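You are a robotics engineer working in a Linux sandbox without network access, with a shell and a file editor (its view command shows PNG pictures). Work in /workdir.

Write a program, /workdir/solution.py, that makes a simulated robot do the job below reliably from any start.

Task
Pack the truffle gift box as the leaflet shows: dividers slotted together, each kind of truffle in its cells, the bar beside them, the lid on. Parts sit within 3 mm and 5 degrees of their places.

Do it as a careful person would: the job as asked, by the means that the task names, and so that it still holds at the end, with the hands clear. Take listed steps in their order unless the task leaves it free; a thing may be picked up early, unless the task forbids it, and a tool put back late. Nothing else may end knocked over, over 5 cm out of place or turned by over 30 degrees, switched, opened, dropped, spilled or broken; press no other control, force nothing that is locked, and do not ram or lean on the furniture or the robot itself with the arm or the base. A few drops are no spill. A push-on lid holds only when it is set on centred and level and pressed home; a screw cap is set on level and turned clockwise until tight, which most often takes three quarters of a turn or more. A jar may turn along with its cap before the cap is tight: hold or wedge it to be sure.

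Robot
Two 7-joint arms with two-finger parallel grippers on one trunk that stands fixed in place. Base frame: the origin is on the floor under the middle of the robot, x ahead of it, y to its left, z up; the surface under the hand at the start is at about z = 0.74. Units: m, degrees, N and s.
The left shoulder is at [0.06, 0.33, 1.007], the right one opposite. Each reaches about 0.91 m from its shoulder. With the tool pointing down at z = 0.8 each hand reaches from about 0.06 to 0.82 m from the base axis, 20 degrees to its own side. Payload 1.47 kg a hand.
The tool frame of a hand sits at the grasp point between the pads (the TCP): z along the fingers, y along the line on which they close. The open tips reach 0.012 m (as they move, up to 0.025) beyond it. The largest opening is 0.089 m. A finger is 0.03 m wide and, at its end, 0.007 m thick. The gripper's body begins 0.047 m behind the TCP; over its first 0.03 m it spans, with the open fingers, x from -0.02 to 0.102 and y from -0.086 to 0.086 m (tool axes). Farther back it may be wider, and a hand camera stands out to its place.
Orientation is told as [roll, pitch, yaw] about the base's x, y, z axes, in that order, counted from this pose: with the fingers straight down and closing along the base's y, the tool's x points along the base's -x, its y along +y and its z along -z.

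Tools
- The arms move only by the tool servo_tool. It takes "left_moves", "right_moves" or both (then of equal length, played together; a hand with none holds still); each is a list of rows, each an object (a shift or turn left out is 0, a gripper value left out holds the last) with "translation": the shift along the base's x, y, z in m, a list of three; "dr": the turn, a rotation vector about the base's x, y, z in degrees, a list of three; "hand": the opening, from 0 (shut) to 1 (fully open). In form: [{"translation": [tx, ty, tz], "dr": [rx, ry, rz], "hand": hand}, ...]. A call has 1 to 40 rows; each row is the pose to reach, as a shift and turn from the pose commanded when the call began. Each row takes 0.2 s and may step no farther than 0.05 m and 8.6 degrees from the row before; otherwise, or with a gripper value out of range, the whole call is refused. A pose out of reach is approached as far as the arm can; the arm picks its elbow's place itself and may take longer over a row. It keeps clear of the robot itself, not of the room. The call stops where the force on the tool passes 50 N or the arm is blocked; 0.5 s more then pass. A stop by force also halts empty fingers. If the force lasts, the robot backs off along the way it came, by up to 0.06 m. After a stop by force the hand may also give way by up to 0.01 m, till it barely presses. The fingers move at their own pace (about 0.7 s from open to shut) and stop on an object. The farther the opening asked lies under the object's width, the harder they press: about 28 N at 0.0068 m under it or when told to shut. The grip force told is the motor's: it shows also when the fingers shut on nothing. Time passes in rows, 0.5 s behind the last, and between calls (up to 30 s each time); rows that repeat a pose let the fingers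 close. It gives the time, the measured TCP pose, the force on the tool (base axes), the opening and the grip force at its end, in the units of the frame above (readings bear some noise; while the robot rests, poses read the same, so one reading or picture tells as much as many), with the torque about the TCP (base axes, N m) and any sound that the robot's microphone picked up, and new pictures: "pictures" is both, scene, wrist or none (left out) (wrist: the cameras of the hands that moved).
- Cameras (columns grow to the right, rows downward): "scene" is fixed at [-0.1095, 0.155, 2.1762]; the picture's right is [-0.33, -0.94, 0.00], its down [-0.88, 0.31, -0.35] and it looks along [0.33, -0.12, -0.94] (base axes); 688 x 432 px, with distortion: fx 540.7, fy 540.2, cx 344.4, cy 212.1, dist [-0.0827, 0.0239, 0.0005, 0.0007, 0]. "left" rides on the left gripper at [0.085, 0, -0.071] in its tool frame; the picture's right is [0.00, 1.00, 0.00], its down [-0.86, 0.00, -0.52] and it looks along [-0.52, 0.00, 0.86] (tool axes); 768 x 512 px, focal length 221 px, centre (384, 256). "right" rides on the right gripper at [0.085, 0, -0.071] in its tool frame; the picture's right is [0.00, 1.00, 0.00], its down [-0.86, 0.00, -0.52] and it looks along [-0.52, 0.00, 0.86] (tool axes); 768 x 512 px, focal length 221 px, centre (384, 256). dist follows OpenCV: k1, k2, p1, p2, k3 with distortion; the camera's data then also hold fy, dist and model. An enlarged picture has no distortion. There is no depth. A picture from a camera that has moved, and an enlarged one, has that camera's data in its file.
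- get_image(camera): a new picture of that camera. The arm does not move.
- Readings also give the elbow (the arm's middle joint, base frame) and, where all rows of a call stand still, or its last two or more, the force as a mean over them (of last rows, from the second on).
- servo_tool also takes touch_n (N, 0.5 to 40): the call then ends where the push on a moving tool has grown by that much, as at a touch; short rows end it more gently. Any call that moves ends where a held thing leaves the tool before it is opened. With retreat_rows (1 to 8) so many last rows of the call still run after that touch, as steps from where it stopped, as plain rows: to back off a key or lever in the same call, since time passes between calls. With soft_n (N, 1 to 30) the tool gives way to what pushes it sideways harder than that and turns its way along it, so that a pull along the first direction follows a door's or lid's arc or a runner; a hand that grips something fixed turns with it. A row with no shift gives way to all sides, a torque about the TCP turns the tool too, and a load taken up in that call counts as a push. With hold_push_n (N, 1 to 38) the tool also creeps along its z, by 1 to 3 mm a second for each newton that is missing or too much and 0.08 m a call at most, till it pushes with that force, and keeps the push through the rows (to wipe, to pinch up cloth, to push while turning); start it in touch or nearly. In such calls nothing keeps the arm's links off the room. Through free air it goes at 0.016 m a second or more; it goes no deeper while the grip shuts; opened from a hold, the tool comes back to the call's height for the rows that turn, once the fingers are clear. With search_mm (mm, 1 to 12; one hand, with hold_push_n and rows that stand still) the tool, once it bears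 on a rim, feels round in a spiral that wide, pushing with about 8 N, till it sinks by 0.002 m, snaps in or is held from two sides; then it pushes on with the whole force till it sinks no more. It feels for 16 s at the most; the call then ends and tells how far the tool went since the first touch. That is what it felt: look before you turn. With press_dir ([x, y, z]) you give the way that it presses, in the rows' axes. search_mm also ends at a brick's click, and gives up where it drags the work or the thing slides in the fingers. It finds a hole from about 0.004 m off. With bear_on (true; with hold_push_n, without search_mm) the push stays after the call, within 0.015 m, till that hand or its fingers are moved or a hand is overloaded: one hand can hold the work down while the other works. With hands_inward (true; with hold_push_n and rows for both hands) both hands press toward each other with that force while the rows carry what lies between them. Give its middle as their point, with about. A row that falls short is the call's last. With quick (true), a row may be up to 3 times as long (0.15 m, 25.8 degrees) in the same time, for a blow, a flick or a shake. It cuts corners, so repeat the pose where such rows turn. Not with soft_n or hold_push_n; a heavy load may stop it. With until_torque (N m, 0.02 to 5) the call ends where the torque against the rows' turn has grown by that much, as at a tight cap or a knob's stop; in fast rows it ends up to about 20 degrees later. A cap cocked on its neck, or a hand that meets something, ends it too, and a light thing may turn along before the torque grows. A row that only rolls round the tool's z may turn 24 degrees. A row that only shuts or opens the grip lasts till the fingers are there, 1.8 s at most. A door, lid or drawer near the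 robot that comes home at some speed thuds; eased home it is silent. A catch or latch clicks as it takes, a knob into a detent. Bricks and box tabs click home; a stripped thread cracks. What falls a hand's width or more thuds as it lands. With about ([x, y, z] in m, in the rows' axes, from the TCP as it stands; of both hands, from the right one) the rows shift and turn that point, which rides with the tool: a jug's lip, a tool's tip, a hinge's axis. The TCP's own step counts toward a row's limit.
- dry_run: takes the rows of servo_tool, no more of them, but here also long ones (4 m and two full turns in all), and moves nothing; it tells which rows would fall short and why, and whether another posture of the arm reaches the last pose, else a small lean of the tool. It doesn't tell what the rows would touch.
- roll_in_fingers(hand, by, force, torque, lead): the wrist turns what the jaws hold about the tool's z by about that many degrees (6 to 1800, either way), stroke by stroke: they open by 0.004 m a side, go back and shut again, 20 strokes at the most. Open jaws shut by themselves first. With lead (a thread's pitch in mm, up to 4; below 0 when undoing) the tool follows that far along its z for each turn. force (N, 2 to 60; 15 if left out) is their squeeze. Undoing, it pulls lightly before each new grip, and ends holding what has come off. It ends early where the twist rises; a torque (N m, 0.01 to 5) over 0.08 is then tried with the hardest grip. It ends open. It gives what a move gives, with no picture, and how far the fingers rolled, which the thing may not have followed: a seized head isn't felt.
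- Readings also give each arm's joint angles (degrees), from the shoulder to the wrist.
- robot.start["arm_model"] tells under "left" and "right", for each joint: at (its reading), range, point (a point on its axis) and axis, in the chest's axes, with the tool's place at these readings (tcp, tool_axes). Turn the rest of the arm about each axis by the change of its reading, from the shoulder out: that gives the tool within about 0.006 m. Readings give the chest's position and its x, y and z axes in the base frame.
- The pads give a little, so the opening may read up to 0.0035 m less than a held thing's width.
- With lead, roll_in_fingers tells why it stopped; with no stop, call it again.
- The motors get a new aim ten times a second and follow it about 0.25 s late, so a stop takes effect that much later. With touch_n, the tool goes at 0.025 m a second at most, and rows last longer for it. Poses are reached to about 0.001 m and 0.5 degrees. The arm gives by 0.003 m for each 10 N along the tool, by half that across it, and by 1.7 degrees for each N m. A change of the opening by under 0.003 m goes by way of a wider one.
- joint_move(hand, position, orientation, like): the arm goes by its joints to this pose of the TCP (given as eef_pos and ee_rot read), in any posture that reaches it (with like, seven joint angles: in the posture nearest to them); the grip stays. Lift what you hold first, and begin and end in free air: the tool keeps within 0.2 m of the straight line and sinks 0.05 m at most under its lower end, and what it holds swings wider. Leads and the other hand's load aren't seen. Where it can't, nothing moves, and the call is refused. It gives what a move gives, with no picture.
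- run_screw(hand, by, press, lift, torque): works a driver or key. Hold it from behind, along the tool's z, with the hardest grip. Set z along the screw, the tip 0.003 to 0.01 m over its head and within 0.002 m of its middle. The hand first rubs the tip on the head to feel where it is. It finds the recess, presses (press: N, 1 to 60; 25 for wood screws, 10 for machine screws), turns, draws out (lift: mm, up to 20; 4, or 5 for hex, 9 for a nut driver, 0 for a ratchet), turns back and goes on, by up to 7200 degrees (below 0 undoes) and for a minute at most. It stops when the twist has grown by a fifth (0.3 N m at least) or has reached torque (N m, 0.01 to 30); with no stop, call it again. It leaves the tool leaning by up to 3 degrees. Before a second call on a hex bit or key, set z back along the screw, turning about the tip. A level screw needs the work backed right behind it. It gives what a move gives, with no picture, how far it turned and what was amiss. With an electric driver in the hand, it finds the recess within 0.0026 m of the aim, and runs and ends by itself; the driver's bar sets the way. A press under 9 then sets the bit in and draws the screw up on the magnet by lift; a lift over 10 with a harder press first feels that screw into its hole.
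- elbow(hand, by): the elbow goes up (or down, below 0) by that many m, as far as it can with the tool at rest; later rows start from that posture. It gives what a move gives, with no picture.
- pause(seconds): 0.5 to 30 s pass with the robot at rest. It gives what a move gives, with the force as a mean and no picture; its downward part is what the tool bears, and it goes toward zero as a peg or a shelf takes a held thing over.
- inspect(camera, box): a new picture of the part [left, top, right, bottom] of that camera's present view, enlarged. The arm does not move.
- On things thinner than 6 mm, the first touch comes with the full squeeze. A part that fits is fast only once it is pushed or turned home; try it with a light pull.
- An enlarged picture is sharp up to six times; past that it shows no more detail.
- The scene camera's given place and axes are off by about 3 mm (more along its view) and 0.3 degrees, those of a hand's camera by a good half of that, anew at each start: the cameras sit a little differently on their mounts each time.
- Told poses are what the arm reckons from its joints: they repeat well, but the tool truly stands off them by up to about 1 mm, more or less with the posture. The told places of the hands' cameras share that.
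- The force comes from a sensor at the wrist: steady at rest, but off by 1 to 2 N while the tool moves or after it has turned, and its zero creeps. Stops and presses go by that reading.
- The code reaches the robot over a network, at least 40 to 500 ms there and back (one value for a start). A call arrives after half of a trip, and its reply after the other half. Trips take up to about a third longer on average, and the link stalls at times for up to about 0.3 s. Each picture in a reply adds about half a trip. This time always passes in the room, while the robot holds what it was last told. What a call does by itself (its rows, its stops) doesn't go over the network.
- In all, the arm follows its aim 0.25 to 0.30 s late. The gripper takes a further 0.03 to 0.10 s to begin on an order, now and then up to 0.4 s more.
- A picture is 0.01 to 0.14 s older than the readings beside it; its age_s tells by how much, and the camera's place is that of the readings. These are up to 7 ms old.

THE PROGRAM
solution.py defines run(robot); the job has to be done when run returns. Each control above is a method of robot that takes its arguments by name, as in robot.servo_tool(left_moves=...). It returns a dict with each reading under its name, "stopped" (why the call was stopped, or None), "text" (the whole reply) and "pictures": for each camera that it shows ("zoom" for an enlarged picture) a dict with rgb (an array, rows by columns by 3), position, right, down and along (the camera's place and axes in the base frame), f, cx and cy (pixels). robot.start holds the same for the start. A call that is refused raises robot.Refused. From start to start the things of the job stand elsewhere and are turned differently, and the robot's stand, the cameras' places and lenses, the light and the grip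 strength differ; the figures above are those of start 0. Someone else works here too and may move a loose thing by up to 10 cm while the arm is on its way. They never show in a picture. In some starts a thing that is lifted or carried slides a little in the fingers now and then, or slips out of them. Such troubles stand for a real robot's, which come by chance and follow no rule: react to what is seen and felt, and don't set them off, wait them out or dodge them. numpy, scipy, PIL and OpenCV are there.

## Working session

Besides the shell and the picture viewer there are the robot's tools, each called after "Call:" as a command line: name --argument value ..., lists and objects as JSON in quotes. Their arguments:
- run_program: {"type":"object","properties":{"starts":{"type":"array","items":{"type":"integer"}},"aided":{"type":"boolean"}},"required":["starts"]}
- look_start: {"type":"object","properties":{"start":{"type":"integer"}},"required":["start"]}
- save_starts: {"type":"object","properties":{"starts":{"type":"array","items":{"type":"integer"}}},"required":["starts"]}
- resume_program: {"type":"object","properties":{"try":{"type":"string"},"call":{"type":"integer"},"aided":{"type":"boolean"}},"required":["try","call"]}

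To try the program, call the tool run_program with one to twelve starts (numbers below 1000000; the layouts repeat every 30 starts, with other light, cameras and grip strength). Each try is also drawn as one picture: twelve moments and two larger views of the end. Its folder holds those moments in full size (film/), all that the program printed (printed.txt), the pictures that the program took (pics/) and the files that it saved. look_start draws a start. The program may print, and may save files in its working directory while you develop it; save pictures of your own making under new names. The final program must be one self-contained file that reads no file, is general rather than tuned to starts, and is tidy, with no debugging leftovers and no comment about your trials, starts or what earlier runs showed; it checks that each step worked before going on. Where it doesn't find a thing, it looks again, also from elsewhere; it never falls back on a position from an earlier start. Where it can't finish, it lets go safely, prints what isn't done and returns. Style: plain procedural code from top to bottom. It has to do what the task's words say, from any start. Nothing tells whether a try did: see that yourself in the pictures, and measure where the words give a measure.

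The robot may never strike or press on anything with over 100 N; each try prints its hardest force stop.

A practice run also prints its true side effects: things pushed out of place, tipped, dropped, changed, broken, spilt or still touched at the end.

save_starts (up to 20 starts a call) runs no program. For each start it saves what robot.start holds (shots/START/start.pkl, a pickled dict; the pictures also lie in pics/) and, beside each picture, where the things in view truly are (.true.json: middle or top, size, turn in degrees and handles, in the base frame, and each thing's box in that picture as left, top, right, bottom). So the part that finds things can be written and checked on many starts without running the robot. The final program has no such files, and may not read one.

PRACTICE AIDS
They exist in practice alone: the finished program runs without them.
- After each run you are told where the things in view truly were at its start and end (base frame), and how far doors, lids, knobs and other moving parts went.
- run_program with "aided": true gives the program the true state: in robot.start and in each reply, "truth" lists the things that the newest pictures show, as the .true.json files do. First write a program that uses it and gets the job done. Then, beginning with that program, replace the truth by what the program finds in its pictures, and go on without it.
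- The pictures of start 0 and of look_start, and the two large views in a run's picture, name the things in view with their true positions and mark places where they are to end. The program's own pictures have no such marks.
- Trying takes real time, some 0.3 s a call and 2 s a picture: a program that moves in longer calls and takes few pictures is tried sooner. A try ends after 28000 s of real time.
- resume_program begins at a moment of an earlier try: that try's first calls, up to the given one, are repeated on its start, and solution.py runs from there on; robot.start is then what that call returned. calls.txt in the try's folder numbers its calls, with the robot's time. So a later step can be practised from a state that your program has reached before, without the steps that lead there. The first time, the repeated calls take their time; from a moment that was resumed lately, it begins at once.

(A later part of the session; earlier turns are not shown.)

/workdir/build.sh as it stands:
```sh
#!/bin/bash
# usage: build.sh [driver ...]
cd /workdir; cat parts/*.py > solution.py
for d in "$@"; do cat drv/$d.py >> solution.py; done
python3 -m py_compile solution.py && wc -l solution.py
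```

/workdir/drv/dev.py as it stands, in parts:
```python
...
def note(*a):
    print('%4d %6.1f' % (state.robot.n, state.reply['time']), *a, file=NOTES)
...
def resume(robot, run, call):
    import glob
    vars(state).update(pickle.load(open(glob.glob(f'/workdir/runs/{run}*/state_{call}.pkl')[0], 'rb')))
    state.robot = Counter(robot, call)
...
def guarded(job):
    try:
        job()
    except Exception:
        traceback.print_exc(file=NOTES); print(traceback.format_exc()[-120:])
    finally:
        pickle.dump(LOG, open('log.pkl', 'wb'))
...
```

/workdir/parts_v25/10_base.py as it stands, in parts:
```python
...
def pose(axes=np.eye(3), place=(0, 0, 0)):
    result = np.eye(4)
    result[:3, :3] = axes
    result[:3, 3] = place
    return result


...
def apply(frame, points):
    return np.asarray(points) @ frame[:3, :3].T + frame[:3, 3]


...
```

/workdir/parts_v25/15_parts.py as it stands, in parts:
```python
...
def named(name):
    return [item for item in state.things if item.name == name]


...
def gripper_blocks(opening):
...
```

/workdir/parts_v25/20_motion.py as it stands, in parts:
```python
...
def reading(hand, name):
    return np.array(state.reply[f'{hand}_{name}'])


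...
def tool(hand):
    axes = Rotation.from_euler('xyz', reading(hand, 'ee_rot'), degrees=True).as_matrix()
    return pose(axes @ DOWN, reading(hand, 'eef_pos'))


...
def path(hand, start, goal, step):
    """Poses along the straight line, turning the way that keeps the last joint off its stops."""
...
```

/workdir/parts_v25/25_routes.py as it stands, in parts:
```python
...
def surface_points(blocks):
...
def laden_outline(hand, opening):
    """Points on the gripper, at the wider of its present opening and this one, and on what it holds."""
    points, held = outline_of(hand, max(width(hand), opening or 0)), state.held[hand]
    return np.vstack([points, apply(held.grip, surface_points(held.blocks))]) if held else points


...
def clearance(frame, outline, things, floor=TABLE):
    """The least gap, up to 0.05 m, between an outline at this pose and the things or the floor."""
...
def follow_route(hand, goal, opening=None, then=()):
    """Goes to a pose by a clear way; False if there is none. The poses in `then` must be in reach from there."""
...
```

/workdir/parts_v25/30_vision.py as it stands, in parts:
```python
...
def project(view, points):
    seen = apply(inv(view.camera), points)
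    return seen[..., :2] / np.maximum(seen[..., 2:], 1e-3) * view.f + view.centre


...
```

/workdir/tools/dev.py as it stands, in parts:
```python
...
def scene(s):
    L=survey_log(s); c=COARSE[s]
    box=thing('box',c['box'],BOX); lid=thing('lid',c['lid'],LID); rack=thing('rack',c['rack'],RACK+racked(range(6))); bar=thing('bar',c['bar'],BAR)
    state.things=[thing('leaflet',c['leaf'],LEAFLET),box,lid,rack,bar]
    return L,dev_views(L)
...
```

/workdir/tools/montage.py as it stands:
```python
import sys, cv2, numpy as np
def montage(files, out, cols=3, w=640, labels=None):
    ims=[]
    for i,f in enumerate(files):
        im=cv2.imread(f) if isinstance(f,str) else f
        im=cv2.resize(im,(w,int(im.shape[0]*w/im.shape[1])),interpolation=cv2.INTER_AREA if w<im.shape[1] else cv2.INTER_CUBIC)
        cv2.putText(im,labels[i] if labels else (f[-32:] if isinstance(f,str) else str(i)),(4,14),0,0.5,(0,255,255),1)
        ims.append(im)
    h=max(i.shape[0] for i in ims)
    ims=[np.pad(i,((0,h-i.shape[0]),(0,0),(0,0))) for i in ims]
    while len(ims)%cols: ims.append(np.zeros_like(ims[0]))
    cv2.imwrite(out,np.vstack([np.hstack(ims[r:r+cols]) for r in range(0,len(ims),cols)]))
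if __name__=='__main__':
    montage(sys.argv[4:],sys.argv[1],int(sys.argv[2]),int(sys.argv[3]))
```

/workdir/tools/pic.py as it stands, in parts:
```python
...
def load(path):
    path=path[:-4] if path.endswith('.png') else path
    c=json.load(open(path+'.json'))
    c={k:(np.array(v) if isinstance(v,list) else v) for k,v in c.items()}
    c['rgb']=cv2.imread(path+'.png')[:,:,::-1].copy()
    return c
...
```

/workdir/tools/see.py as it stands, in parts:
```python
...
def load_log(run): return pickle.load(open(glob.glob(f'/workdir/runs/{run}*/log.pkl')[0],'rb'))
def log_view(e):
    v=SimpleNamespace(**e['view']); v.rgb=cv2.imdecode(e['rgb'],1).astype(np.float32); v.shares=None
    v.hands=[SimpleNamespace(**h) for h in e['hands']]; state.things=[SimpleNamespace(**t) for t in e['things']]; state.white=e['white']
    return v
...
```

Call:
resume_program --try "033_start51" --call 146 --aided true

```text
start 51: the program ran to its end; ended at 224 s after 1 calls; force stops 0; side effects: gb long0 is still touched; picture: runs/034_start51/film.png
truly, at the start (base frame, m): gift box middle [0.554, 0.043, 0.753], turned -82.0 degrees; short card divider middle [0.691, 0.337, 0.755], turned -75.0 degrees; short card divider middle [0.723, 0.346, 0.755], turned -75.0 degrees; short card divider middle [0.755, 0.354, 0.755], turned -75.0 degrees; short card divider middle [0.786, 0.363, 0.755], turned -75.0 degrees; long card divider middle [0.819, 0.371, 0.755], turned -75.0 degrees; long card divider middle [0.85, 0.379, 0.755], turned -75.0 degrees; cocoa truffle middle [0.48, -0.151, 0.762], turned 48.0 degrees; cocoa truffle middle [0.554, -0.188, 0.762], turned 105.0 degrees; cocoa truffle middle [0.605, -0.175, 0.762], turned -90.0 degrees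; coconut truffle middle [0.444, -0.235, 0.762], turned 92.0 degrees; coconut truffle middle [0.541, -0.239, 0.762], turned -90.0 degrees; coconut truffle middle [0.654, -0.244, 0.759], turned 10.0 degrees; pistachio truffle middle [0.469, -0.324, 0.762], turned 96.0 degrees; pistachio truffle middle [0.524, -0.352, 0.762], turned -46.0 degrees; pistachio truffle middle [0.606, -0.303, 0.762], turned -90.0 degrees
truly, at the end (base frame, m): gift box middle [0.556, 0.041, 0.753], turned -82.0 degrees; short card divider middle [0.547, 0.107, 0.755], turned -172.0 degrees; short card divider middle [0.554, 0.058, 0.755], turned -172.0 degrees; short card divider middle [0.561, 0.009, 0.755], turned -172.0 degrees; short card divider middle [0.567, -0.039, 0.755], turned -172.0 degrees; long card divider middle [0.591, 0.074, 0.788], turned -82.0 degrees; long card divider middle [0.855, 0.378, 0.755], turned -76.0 degrees; cocoa truffle middle [0.48, -0.151, 0.762], turned 48.0 degrees; cocoa truffle middle [0.554, -0.188, 0.762], turned 105.0 degrees; cocoa truffle middle [0.605, -0.175, 0.762], turned -90.0 degrees; coconut truffle middle [0.444, -0.235, 0.762], turned 92.0 degrees; coconut truffle middle [0.541, -0.239, 0.762], turned -90.0 degrees; coconut truffle middle [0.654, -0.244, 0.759], turned 10.0 degrees; pistachio truffle middle [0.469, -0.324, 0.762], turned 96.0 degrees; pistachio truffle middle [0.524, -0.352, 0.762], turned -46.0 degrees; pistachio truffle middle [0.606, -0.303, 0.762], turned -90.0 degrees
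{'time': 224.0, 'left_eef_pos': [0.5935, 0.0563, 0.8082], 'left_ee_rot': [-0.1, 1.3, 97.5], 'left_joint angles': [17.9, 35.1, 10.6, 95.9, -6.7, 48.8, -51.6], 'left_elbow': [0.2581, 0.256, 1.2171]}
```

```bash
cd /workdir; ls runs | tail -3; ls runs/034_start51 runs/034_start51/film runs/034_start51/pics; cat solution.py | head -5
```

```text
033_start58
033_start59
034_start51
runs/034_start51:
calls.txt
film
film.png
pics
printed.txt
solution.py

runs/034_start51/film:
00_0s.png
01_18s.png
02_40s.png
03_58s.png
04_74s.png
05_98s.png
06_112s.png
07_135s.png
08_151s.png
09_185s.png
10_207s.png
11_224s.png

runs/034_start51/pics:
174_scene.json
174_scene.png
def run(robot):
    print({k: v for k, v in robot.start.items() if k in ('time', 'left_eef_pos', 'left_ee_rot', 'left_joint angles', 'left_elbow')})
    robot.get_image(camera='scene')
```

View /workdir/runs/034_start51/film.png

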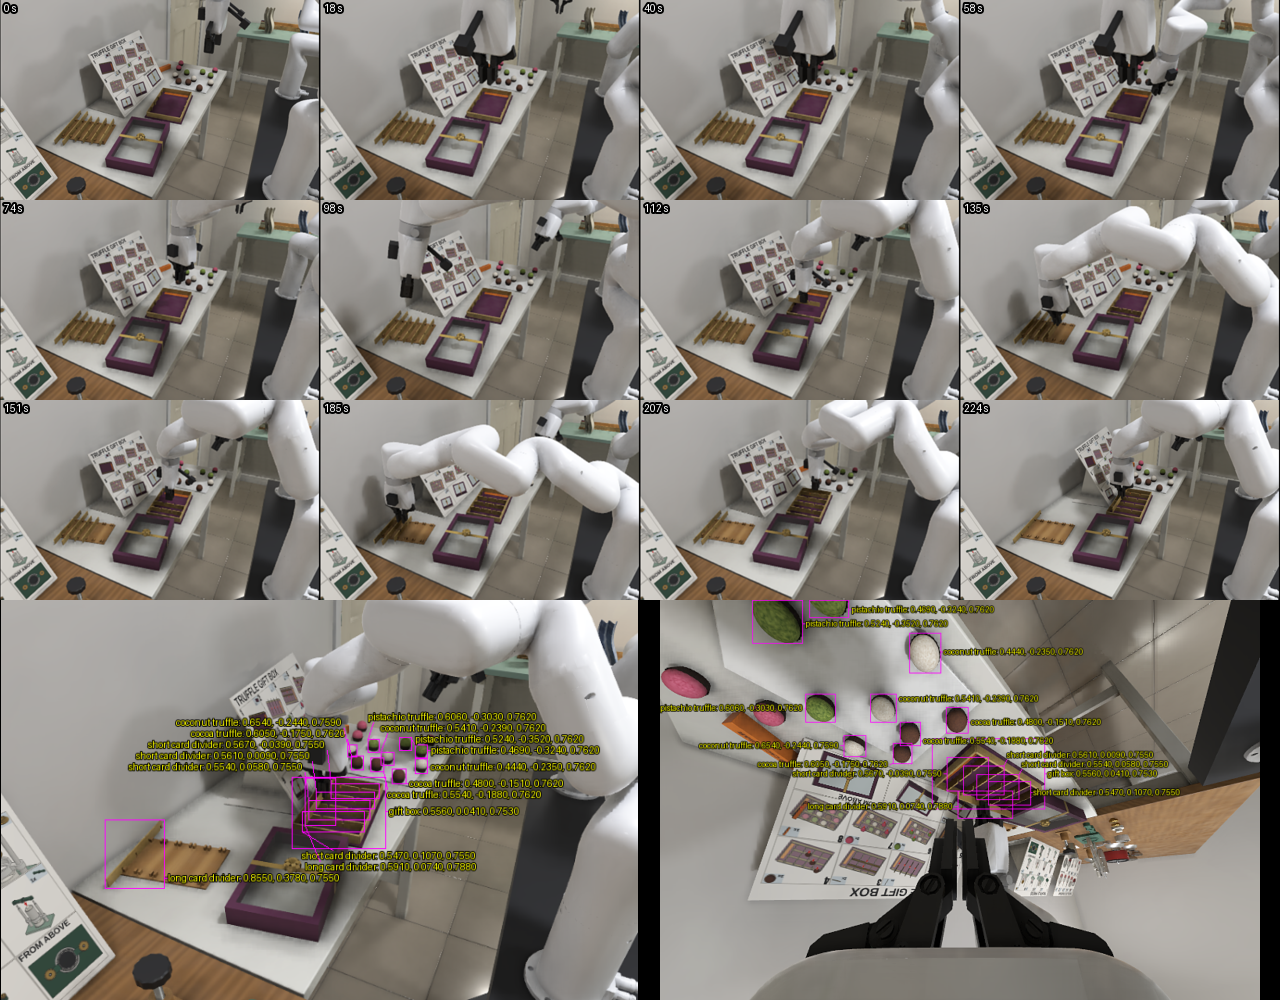

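Call:
resume_program --try "033_start51" --call 145

```text
start 51: the program ran to its end; ended at 220 s after 1 calls; force stops 0; side effects: gb long0 is still touched; picture: runs/035_start51/film.png
truly, at the start (base frame, m): gift box middle [0.554, 0.043, 0.753], turned -82.0 degrees; short card divider middle [0.691, 0.337, 0.755], turned -75.0 degrees; short card divider middle [0.723, 0.346, 0.755], turned -75.0 degrees; short card divider middle [0.755, 0.354, 0.755], turned -75.0 degrees; short card divider middle [0.786, 0.363, 0.755], turned -75.0 degrees; long card divider middle [0.819, 0.371, 0.755], turned -75.0 degrees; long card divider middle [0.85, 0.379, 0.755], turned -75.0 degrees; cocoa truffle middle [0.48, -0.151, 0.762], turned 48.0 degrees; cocoa truffle middle [0.554, -0.188, 0.762], turned 105.0 degrees; cocoa truffle middle [0.605, -0.175, 0.762], turned -90.0 degrees; coconut truffle middle [0.444, -0.235, 0.762], turned 92.0 degrees; coconut truffle middle [0.541, -0.239, 0.762], turned -90.0 degrees; coconut truffle middle [0.654, -0.244, 0.759], turned 10.0 degrees; pistachio truffle middle [0.469, -0.324, 0.762], turned 96.0 degrees; pistachio truffle middle [0.524, -0.352, 0.762], turned -46.0 degrees; pistachio truffle middle [0.606, -0.303, 0.762], turned -90.0 degrees
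truly, at the end (base frame, m): gift box middle [0.557, 0.041, 0.753], turned -82.0 degrees; short card divider middle [0.548, 0.107, 0.755], turned -172.0 degrees; short card divider middle [0.555, 0.059, 0.755], turned -172.0 degrees; short card divider middle [0.561, 0.01, 0.755], turned -172.0 degrees; short card divider middle [0.568, -0.039, 0.755], turned -172.0 degrees; long card divider middle [0.816, 0.369, 0.785], turned -76.0 degrees; long card divider middle [0.855, 0.378, 0.755], turned -76.0 degrees; cocoa truffle middle [0.48, -0.151, 0.762], turned 48.0 degrees; cocoa truffle middle [0.554, -0.188, 0.762], turned 105.0 degrees; cocoa truffle middle [0.605, -0.175, 0.762], turned -90.0 degrees; coconut truffle middle [0.444, -0.235, 0.762], turned 92.0 degrees; coconut truffle middle [0.541, -0.239, 0.762], turned -90.0 degrees; coconut truffle middle [0.654, -0.244, 0.759], turned 10.0 degrees; pistachio truffle middle [0.469, -0.324, 0.762], turned 96.0 degrees; pistachio truffle middle [0.524, -0.352, 0.762], turned -46.0 degrees; pistachio truffle middle [0.606, -0.303, 0.762], turned -90.0 degrees
{'time': 220.1, 'left_eef_pos': [0.816, 0.35, 0.8045], 'left_ee_rot': [-12.1, 0.6, 103.3], 'left_joint angles': [-3.1, 63.2, 4.4, 49.7, -7.1, 55.3, -74.7], 'left_elbow': [0.3451, 0.341, 1.0921]}
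```

```bash
cd /workdir; python3 - <<'E'
from PIL import Image
import glob
ims=[]
for r in ('035','034'):
    ims.append(Image.open(sorted(glob.glob(f'runs/{r}_start51/film/*.png'))[-1]).resize((800,500)))
for f in ('start0/pics/000_scene.png',):
    pass
for r in ('035','034'):
    ims.append(Image.open(sorted(glob.glob(f'runs/{r}_start51/pics/*scene.png'))[-1]).resize((800,500)))
o=Image.new('RGB',(1600,1000))
for i,m in enumerate(ims): o.paste(m,((i%2)*800,(i//2)*500))
o.save('view/a.png')
E
```

```text
(no output)
```

View /workdir/view/a.png

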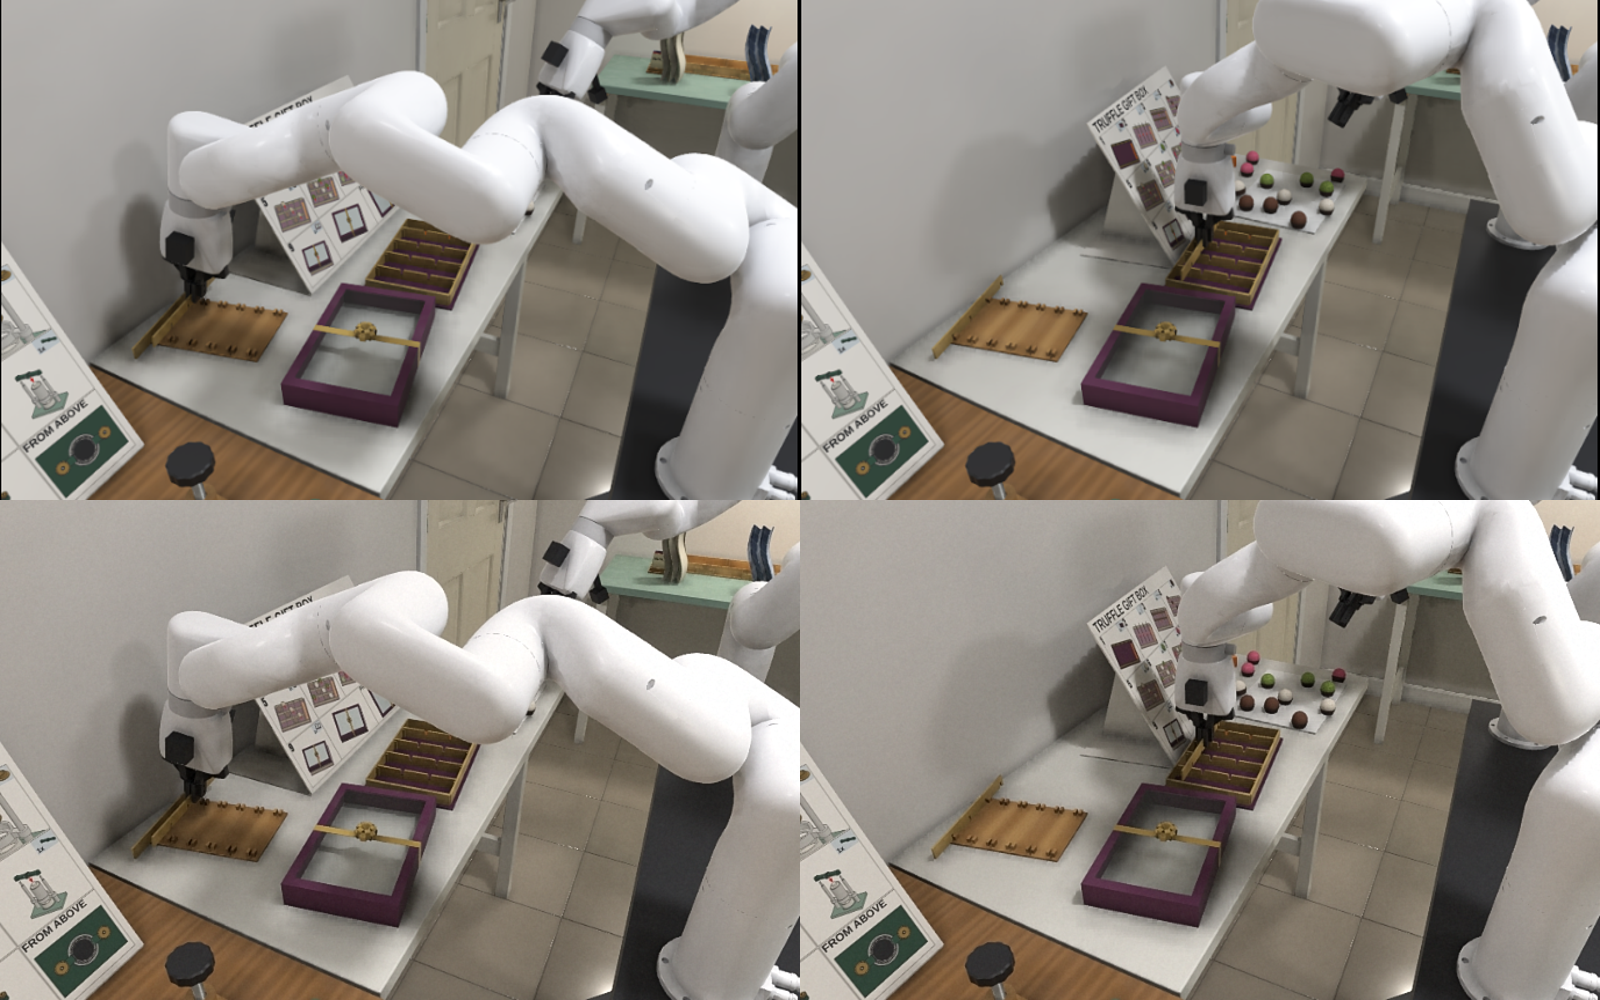

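```bash
cd /workdir; cat > drv/e12.py <<'E'
def job(robot):
    resume(robot, '033_start51', 137)
    state.reply = robot.start
    e = pickle.load(open('/workdir/runs/033_start51/log.pkl', 'rb'))
    held = SimpleNamespace(**[t for t in e[40]['things'] if t['name'] == 'divider'][0])
    state.things = [t for t in state.things if t.name != 'rack'] + [held, SimpleNamespace(**[t for t in e[40]['things'] if t['name'] == 'rack'][0])]
    state.aim['left'] = tool('left'); state.held['left'] = held
    held.frame = tool('left') @ held.grip
    goal = e[40]['hands'][0]['frame']
    got = []
    global play
    old = play
    play = lambda hand, poses, opening=None: got.extend(poses) or True
    follow_route('left', goal)
    play = old
    for p in got:
        note(mm(p), '%.1f' % (1000 * clearance(p, laden_outline('left', None), named('leaflet'))))
    for i in range(0, len(got), 2):
        play('left', got[i:i + 2])
        note(i, mm(tool('left')), reading('left', 'wrist_force'))
        state.robot.get_image(camera='scene')
def run(robot): guarded(lambda: job(robot))
E
./build.sh dev e12
```

```text
2023 solution.py
```

Call:
resume_program --try "033_start51" --call 145

```text
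start 51: the program ran to its end; ended at 232 s after 17 calls; force stops 0; side effects: gb long0 is still touched; picture: runs/036_start51/film.png
truly, at the start (base frame, m): gift box middle [0.554, 0.043, 0.753], turned -82.0 degrees; short card divider middle [0.691, 0.337, 0.755], turned -75.0 degrees; short card divider middle [0.723, 0.346, 0.755], turned -75.0 degrees; short card divider middle [0.755, 0.354, 0.755], turned -75.0 degrees; short card divider middle [0.786, 0.363, 0.755], turned -75.0 degrees; long card divider middle [0.819, 0.371, 0.755], turned -75.0 degrees; long card divider middle [0.85, 0.379, 0.755], turned -75.0 degrees; cocoa truffle middle [0.48, -0.151, 0.762], turned 48.0 degrees; cocoa truffle middle [0.554, -0.188, 0.762], turned 105.0 degrees; cocoa truffle middle [0.605, -0.175, 0.762], turned -90.0 degrees; coconut truffle middle [0.444, -0.235, 0.762], turned 92.0 degrees; coconut truffle middle [0.541, -0.239, 0.762], turned -90.0 degrees; coconut truffle middle [0.654, -0.244, 0.759], turned 10.0 degrees; pistachio truffle middle [0.469, -0.324, 0.762], turned 96.0 degrees; pistachio truffle middle [0.524, -0.352, 0.762], turned -46.0 degrees; pistachio truffle middle [0.606, -0.303, 0.762], turned -90.0 degrees
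truly, at the end (base frame, m): gift box middle [0.556, 0.041, 0.753], turned -82.0 degrees; short card divider middle [0.547, 0.107, 0.755], turned -172.0 degrees; short card divider middle [0.554, 0.058, 0.755], turned -172.0 degrees; short card divider middle [0.561, 0.009, 0.755], turned -172.0 degrees; short card divider middle [0.567, -0.039, 0.755], turned -172.0 degrees; long card divider middle [0.591, 0.074, 0.788], turned -82.0 degrees; long card divider middle [0.855, 0.378, 0.755], turned -76.0 degrees; cocoa truffle middle [0.48, -0.151, 0.762], turned 48.0 degrees; cocoa truffle middle [0.554, -0.188, 0.762], turned 105.0 degrees; cocoa truffle middle [0.605, -0.175, 0.762], turned -90.0 degrees; coconut truffle middle [0.444, -0.235, 0.762], turned 92.0 degrees; coconut truffle middle [0.541, -0.239, 0.762], turned -90.0 degrees; coconut truffle middle [0.654, -0.244, 0.759], turned 10.0 degrees; pistachio truffle middle [0.469, -0.324, 0.762], turned 96.0 degrees; pistachio truffle middle [0.524, -0.352, 0.762], turned -46.0 degrees; pistachio truffle middle [0.606, -0.303, 0.762], turned -90.0 degrees
```

```bash
cd /workdir; cat runs/036_start51/notes.txt; python3 - <<'E'
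from PIL import Image
import glob
fs=sorted(glob.glob('runs/036_start51/pics/*scene.png'))
print(len(fs))
o=Image.new('RGB',(4*460,2*420))
for i,f in enumerate(fs[:8]): o.paste(Image.open(f).crop((100,20,420,312)).resize((460,420)),((i%4)*460,(i//4)*420))
o.save('view/a.png')
E
```

```text
 138  220.1 (796.0 350.0 829.2 | -133.8 105.7 -11.9) 15.8
 138  220.1 (776.0 350.0 853.8 | -133.8 105.7 -11.9) 20.5
 138  220.1 (756.0 350.0 878.5 | -133.8 105.7 -11.9) 31.7
 138  220.1 (739.8 320.6 878.5 | -134.0 107.0 -10.9) 19.4
 138  220.1 (723.5 291.3 878.5 | -134.3 108.4 -9.8) 4.3
 138  220.1 (707.3 261.9 878.5 | -134.5 109.7 -8.8) 19.6
 138  220.1 (691.0 232.6 878.5 | -134.7 111.0 -7.8) 34.9
 138  220.1 (674.8 203.2 878.5 | -135.0 112.4 -6.7) 50.0
 138  220.1 (658.6 173.9 878.5 | -135.2 113.7 -5.7) 50.0
 138  220.1 (642.3 144.6 878.5 | -135.4 115.1 -4.7) 50.0
 138  220.1 (626.1 115.2 878.5 | -135.6 116.4 -3.7) 50.0
 138  220.1 (609.8 85.8 878.5 | -135.7 117.8 -2.7) 50.0
 138  220.1 (593.6 56.5 878.5 | 134.7 -118.2 1.6) 50.0
 138  220.1 (593.6 56.5 855.2 | 134.7 -118.2 1.6) 50.0
 138  220.1 (593.6 56.5 831.8 | 134.7 -118.2 1.6) 50.0
 138  220.1 (593.6 56.5 808.5 | 134.7 -118.2 1.6) 36.0
 139  221.8 0 (775.6 350.7 853.9 | -133.7 105.7 -11.4) [-0.4  0.   0. ]
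 141  223.4 2 (739.9 320.8 878.4 | -134.0 106.9 -10.8) [-0.7  0.2  0.4]
 143  225.0 4 (707.2 262.3 878.4 | -134.6 109.7 -8.2) [-0.3  0.1  0. ]
 145  226.4 6 (674.8 204.3 878.3 | -135.0 112.1 -6.2) [-0.6  1.3  0.2]
 147  227.8 8 (642.5 144.7 878.2 | -135.1 115.1 -4.4) [-0.4 -0.1  0. ]
 149  229.4 10 (609.8 85.9 878.7 | -135.9 117.7 -2.3) [-0.1  0.2  0.2]
 151  230.8 12 (593.6 57.1 854.6 | 134.8 -118.2 1.2) [-0.3  0.2  0.1]
 153  232.3 14 (593.8 56.7 807.9 | 134.8 -118.2 1.2) [-0.3 -0.1  0.1]
8
```

View /workdir/view/a.png

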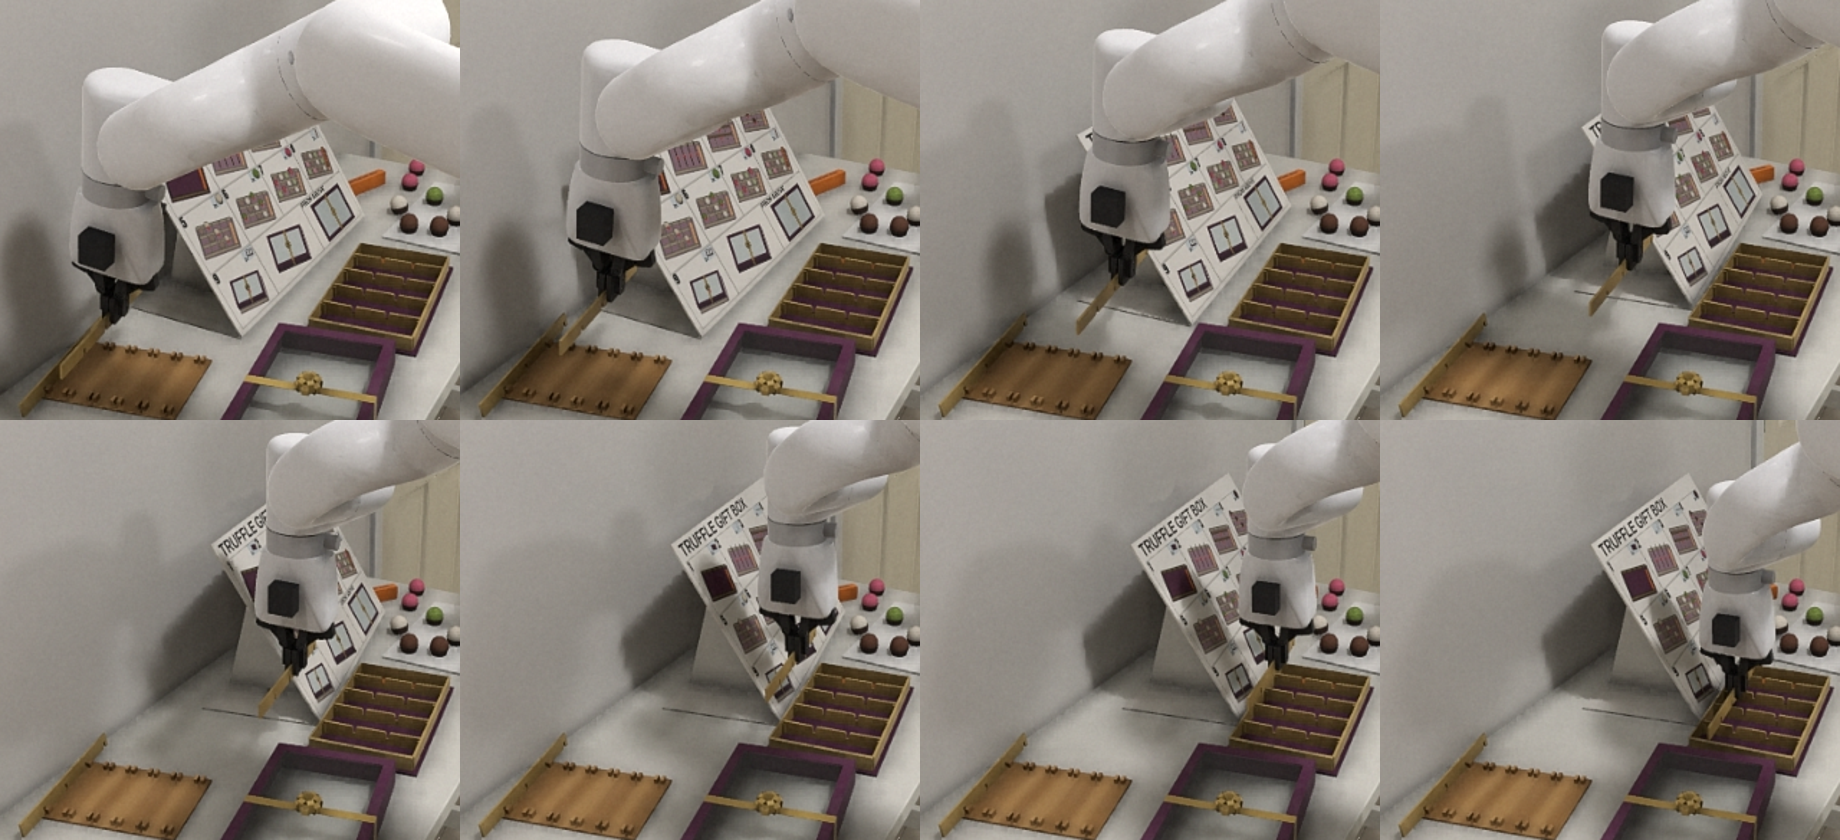

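```bash
cd /workdir; ls runs/033_start51/pics | head -4; cat tools/see.py | head -40; cat > tools/leaf.py <<'E'
"""How far the leaflet moved between the first and last frame of the film (pixels)."""
import sys, glob, cv2, numpy as np
sift = cv2.SIFT_create(contrastThreshold=0.02)
for r in sorted(sum((glob.glob(f'runs/{a}*') for a in sys.argv[1:]), [])):
    fs = sorted(glob.glob(r + '/film/*.png'))
    a, b = [cv2.resize(cv2.imread(f), None, fx=2, fy=2, interpolation=cv2.INTER_CUBIC) for f in (fs[0], fs[-1])]
    (ka, da), (kb, db) = sift.detectAndCompute(a, None), sift.detectAndCompute(b, None)
    m = [x for x, y in cv2.BFMatcher().knnMatch(da, db, k=2) if x.distance < 0.7 * y.distance]
    p = np.array([ka[x.queryIdx].pt for x in m]) / 2; d = np.array([kb[x.trainIdx].pt for x in m]) / 2 - p
    n = np.linalg.norm(d, axis=1)
    mv = (n > 0.8) & (n < 90)
    groups = []
    P, D = p[mv], d[mv]
    while len(P):
        near = (np.linalg.norm(D[:, None] - D, axis=2) < 1 + 0.2 * np.linalg.norm(D, axis=1)) & (np.linalg.norm(P[:, None] - P, axis=2) < 80)
        i = near.sum(1).argmax()
        if near[i].sum() < 6: break
        groups.append((int(near[i].sum()), P[near[i]].mean(0).round().tolist(), D[near[i]].mean(0).round(1).tolist()))
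        P, D = P[~near[i]], D[~near[i]]
    print(r[5:], 'still', (n <= 0.8).sum(), groups)
E
python3 tools/leaf.py 030 031 032 033
```

```text
000_left.json
000_left.png
000_right.json
000_right.png
# usage: see.py RUN cols width i j k ...   (draws logged views with their fits)
exec(open('tools/dev.py').read())
def load_log(run): return pickle.load(open(glob.glob(f'/workdir/runs/{run}*/log.pkl')[0],'rb'))
def log_view(e):
    v=SimpleNamespace(**e['view']); v.rgb=cv2.imdecode(e['rgb'],1).astype(np.float32); v.shares=None
    v.hands=[SimpleNamespace(**h) for h in e['hands']]; state.things=[SimpleNamespace(**t) for t in e['things']]; state.white=e['white']
    return v
if __name__=='__main__':
    L=load_log(sys.argv[1]); ims=[]
    for a in sys.argv[4:]:
        e=L[int(a.rstrip('r'))]; v=log_view(e); im=np.ascontiguousarray(v.rgb.astype(np.uint8)[:,:,::-1])
        if not a.endswith('r'):
            for it,cam,others in {f[0]['name']:f for f in e.get('fits',[])}.values():
                v.camera=cam; state.things=[SimpleNamespace(**t) for t in others]; im=draw(v,SimpleNamespace(**it),0.0005,im)
            for f in e.get('truffles',[])[-1:]:
                im=draw_truffle(v,f)
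        ims.append(im)
    montage(ims,'view/a.png',int(sys.argv[2]),int(sys.argv[3]),sys.argv[4:])
030_start12 still 1196 []
030_start25 still 631 [(8, [307.0, 223.0], [1.2, 0.2]), (7, [373.0, 152.0], [-73.7, 10.1])]
030_start6 still 986 []
030_start9 still 1160 []
031_start11 still 666 []
031_start22 still 1041 []
031_start30 still 937 []
031_start31 still 837 []
031_start33 still 800 []
031_start36 still 402 []
031_start39 still 843 [(9, [297.0, 166.0], [37.9, -27.1])]
031_start42 still 897 []
032_start22 still 978 []
032_start43 still 1132 []
032_start44 still 195 [(10, [355.0, 133.0], [-21.9, -18.4]), (7, [389.0, 162.0], [-47.4, -39.6]), (6, [402.0, 123.0], [-68.2, -6.2])]
032_start45 still 1262 [(8, [357.0, 89.0], [34.9, 20.4])]
032_start46 still 983 []
032_start47 still 587 []
032_start48 still 697 []
032_start49 still 922 []
033_start32 still 706 []
033_start50 still 895 []
033_start51 still 579 [(117, [223.0, 128.0], [30.5, -2.1]), (12, [266.0, 129.0], [5.9, 12.7]), (9, [287.0, 121.0], [-13.8, 26.9])]
033_start53 still 902 [(8, [267.0, 220.0], [0.3, -1.2])]
033_start54 still 804 [(7, [311.0, 173.0], [-27.0, 27.3])]
033_start55 still 656 []
033_start56 still 917 []
033_start57 still 1030 []
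033_start58 still 626 [(30, [231.0, 82.0], [31.0, -5.3]), (6, [284.0, 178.0], [31.2, -10.5])]
033_start59 still 1233 []
```

```bash
cd /workdir; python3 - <<'E'
from PIL import Image
import glob
o=Image.new('RGB',(3*600,2*375))
for k,r in enumerate(('033_start58','032_start44','031_start39')):
    fs=sorted(glob.glob(f'runs/{r}/film/*.png'))
    for j,f in enumerate((fs[0],fs[-1])): o.paste(Image.open(f).resize((600,375)),(k*600,j*375))
o.save('view/a.png')
E
```

```text
(no output)
```

View /workdir/view/a.png

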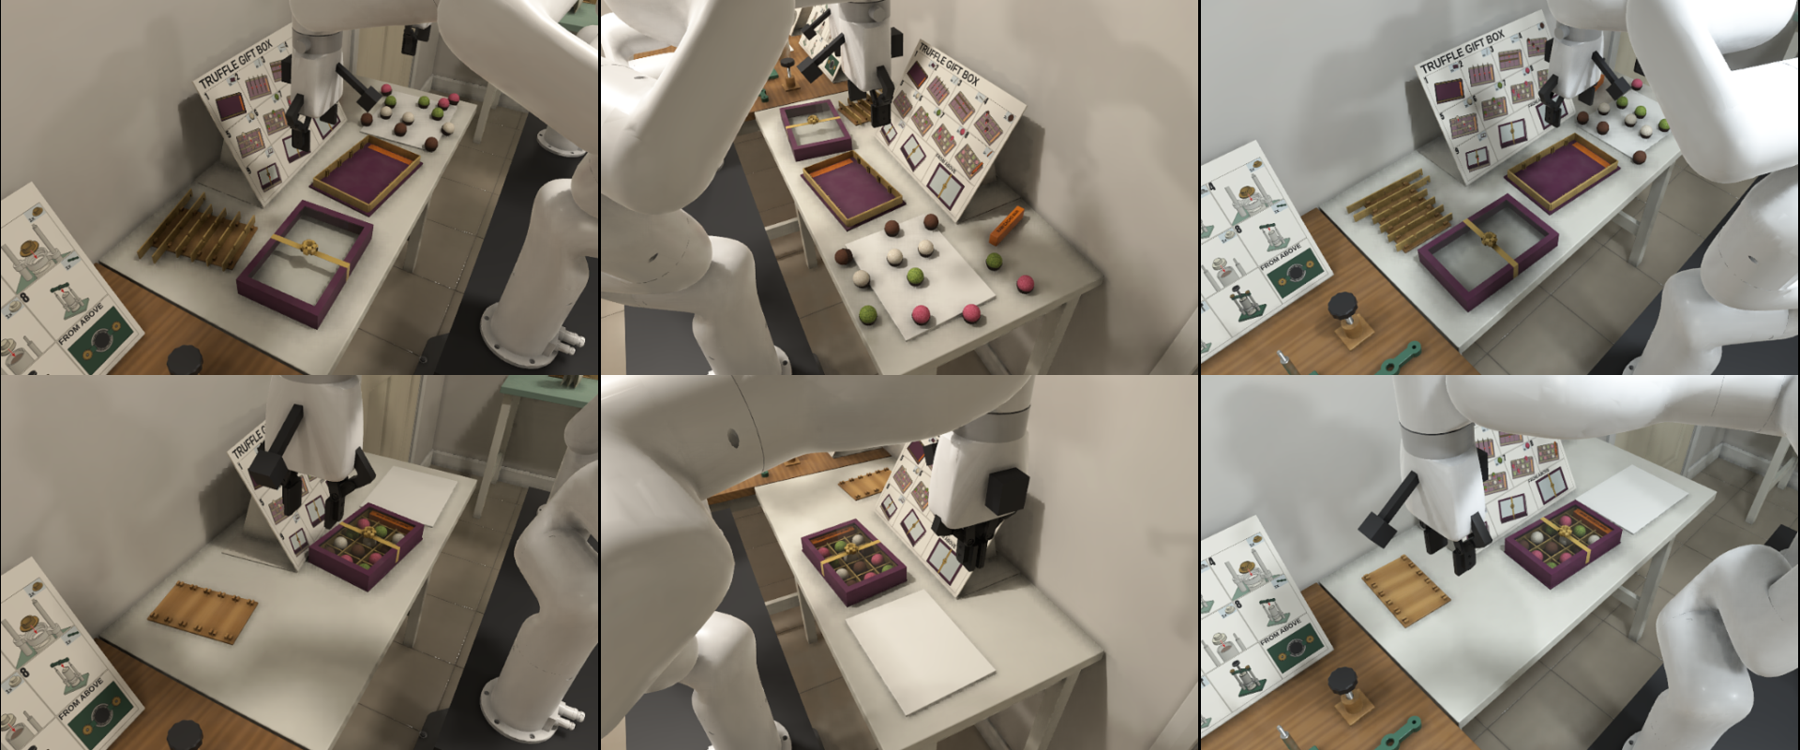

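```bash
cd /workdir; cat > tools/leafdraw.py <<'E'
exec(open('tools/see.py').read().split("if __name__")[0])
ims=[];names=[]
for run in sys.argv[1:]:
    L=load_log(run)
    leaf=[t for t in L[20]['things'] if t['name']=='leaflet'][0]
    print(run, leaf['frame'][:3,3])
    mounts={}
    for i in (1,2,4):
        e=L[i]; v=log_view(e); im=np.ascontiguousarray(v.rgb.astype(np.uint8)[:,:,::-1])
        st=pickle.load(open(sorted(glob.glob(f'runs/{run}/state_*.pkl'),key=lambda s:int(s.split('_')[-1][:-4]))[3],'rb'))
        v.camera=v.camera@st['mount'][v.hand]
        c=np.array([[0,-.212,0],[0,.212,0],[0,.212,.303],[0,-.212,.303]])
        p=project(v,apply(leaf['frame'],c))
        cv2.polylines(im,[np.int32(p*16)],True,(0,255,0),1,cv2.LINE_AA,4)
        ims.append(im);names.append(run[-2:]+' '+str(i))
montage(ims,'view/a.png',3,640,names)
E
python3 tools/leafdraw.py 033_start51 033_start58 032_start44
```

```text
033_start51 [0.69 0.01 0.74]
033_start58 [0.6   0.067 0.74 ]
032_start44 [0.546 0.046 0.74 ]
```

View /workdir/view/a.png

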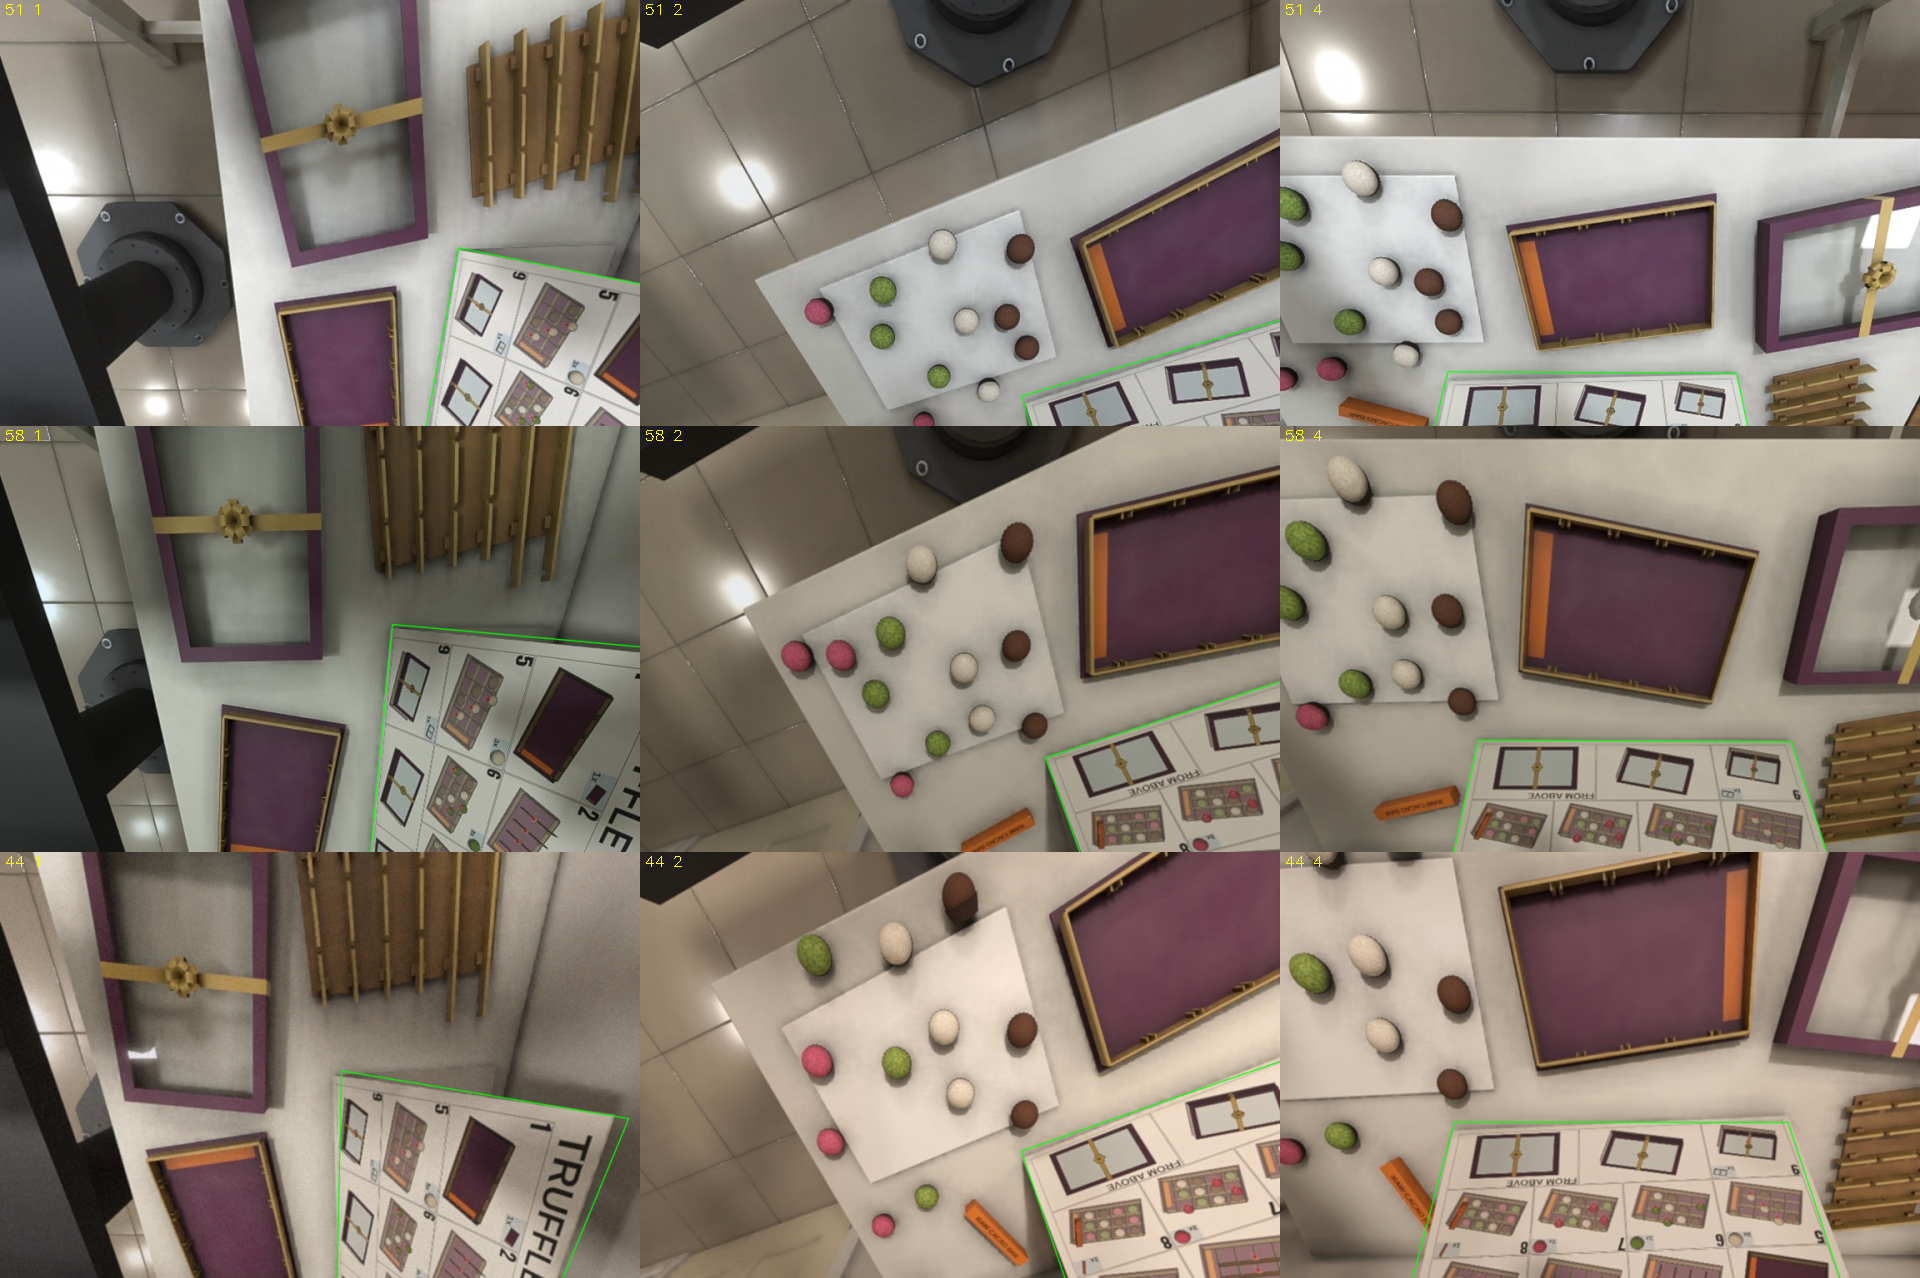

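```bash
cd /workdir; cat tools/dev.py | head -20; cat > /tmp/t1.py <<'E'
exec(open('tools/see.py').read().split("if __name__")[0])
L=load_log('033_start51')
held=SimpleNamespace(**[t for t in L[40]['things'] if t['name']=='divider'][0])
leaf=[SimpleNamespace(**t) for t in L[40]['things'] if t['name']=='leaflet']
def P(x,y,z,a,b,c): return pose(Rotation.from_rotvec([a,b,c],degrees=True).as_matrix(),np.array([x,y,z])/1000)
a,b=P(756.0,350.0,878.5,-133.8,105.7,-11.9),P(691.0,232.6,878.5,-134.7,111.0,-7.8)
for p in path('left',a,b,0.006):
    print(np.round(p[:3,3]*1000), '%.1f %.1f'%(1000*clearance(p,surface_points(gripper_blocks(0.003)),leaf),1000*clearance(p,apply(held.grip,surface_points(held.blocks)),leaf)))
E
python3 /tmp/t1.py
```

```text
import sys,pickle,glob,json,time
sys.path.insert(0,'/workdir/tools')
for f in sorted(glob.glob('/workdir/parts/*.py')): exec(compile(open(f).read(),f,'exec'))
from montage import montage
np.set_printoptions(suppress=True,linewidth=170,precision=4)
def survey_log(s): return pickle.load(open([p for r in ('009','010','011') for p in glob.glob(f'/workdir/runs/{r}_start{s}/log.pkl')][0],'rb'))
def truth_of(s):
    out={}
    for c in ('scene','left','right'):
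        for t in json.load(open(f'/workdir/shots/{s}/pics/000_{c}.true.json'))['things']: out[(t['name'],tuple(t['centre']))]=t
    return list(out.values())
def dev_views(L):
    state.mount={'left':np.eye(4),'right':np.eye(4)}; V=[]
    for p in L:
        state.reply=p['state']
        V.append(make_view(p['hand'],p,[thing('hand',tool(h),gripper_blocks(float(reading(h,'width')))) for h in ('left','right')])); V[-1].p=p
    state.white={h:white_of([v for v in V[:5] if v.hand==h]) for h in ('left','right')}
    return V
def desc(f): return '%.3f %.3f %4.0f'%(f[0,3],f[1,3],heading(f[:3,0]))
COARSE=pickle.load(open('/workdir/view/coarse.pkl','rb'))
[753. 345. 878.] 29.8 43.6
[750. 340. 878.] 28.8 38.4
[748. 335. 878.] 28.9 33.3
[745. 330. 878.] 30.1 28.1
[742. 324. 878.] 32.2 23.1
[739. 319. 878.] 34.6 18.1
[736. 314. 878.] 37.0 13.1
[733. 309. 878.] 39.4 8.2
[731. 304. 878.] 41.8 3.2
[728. 299. 878.] 44.2 0.4
[725. 294. 878.] 46.6 3.0
[722. 289. 878.] 49.0 5.7
[719. 284. 878.] 50.0 8.3
[716. 279. 878.] 48.4 11.0
[714. 273. 878.] 45.2 13.6
[711. 268. 878.] 42.6 16.3
[708. 263. 878.] 40.5 18.9
[705. 258. 878.] 39.2 21.6
[702. 253. 878.] 38.8 24.3
[699. 248. 878.] 39.1 26.9
[697. 243. 878.] 40.3 29.6
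[694. 238. 878.] 42.2 32.2
[691. 233. 878.] 44.7 34.9
```

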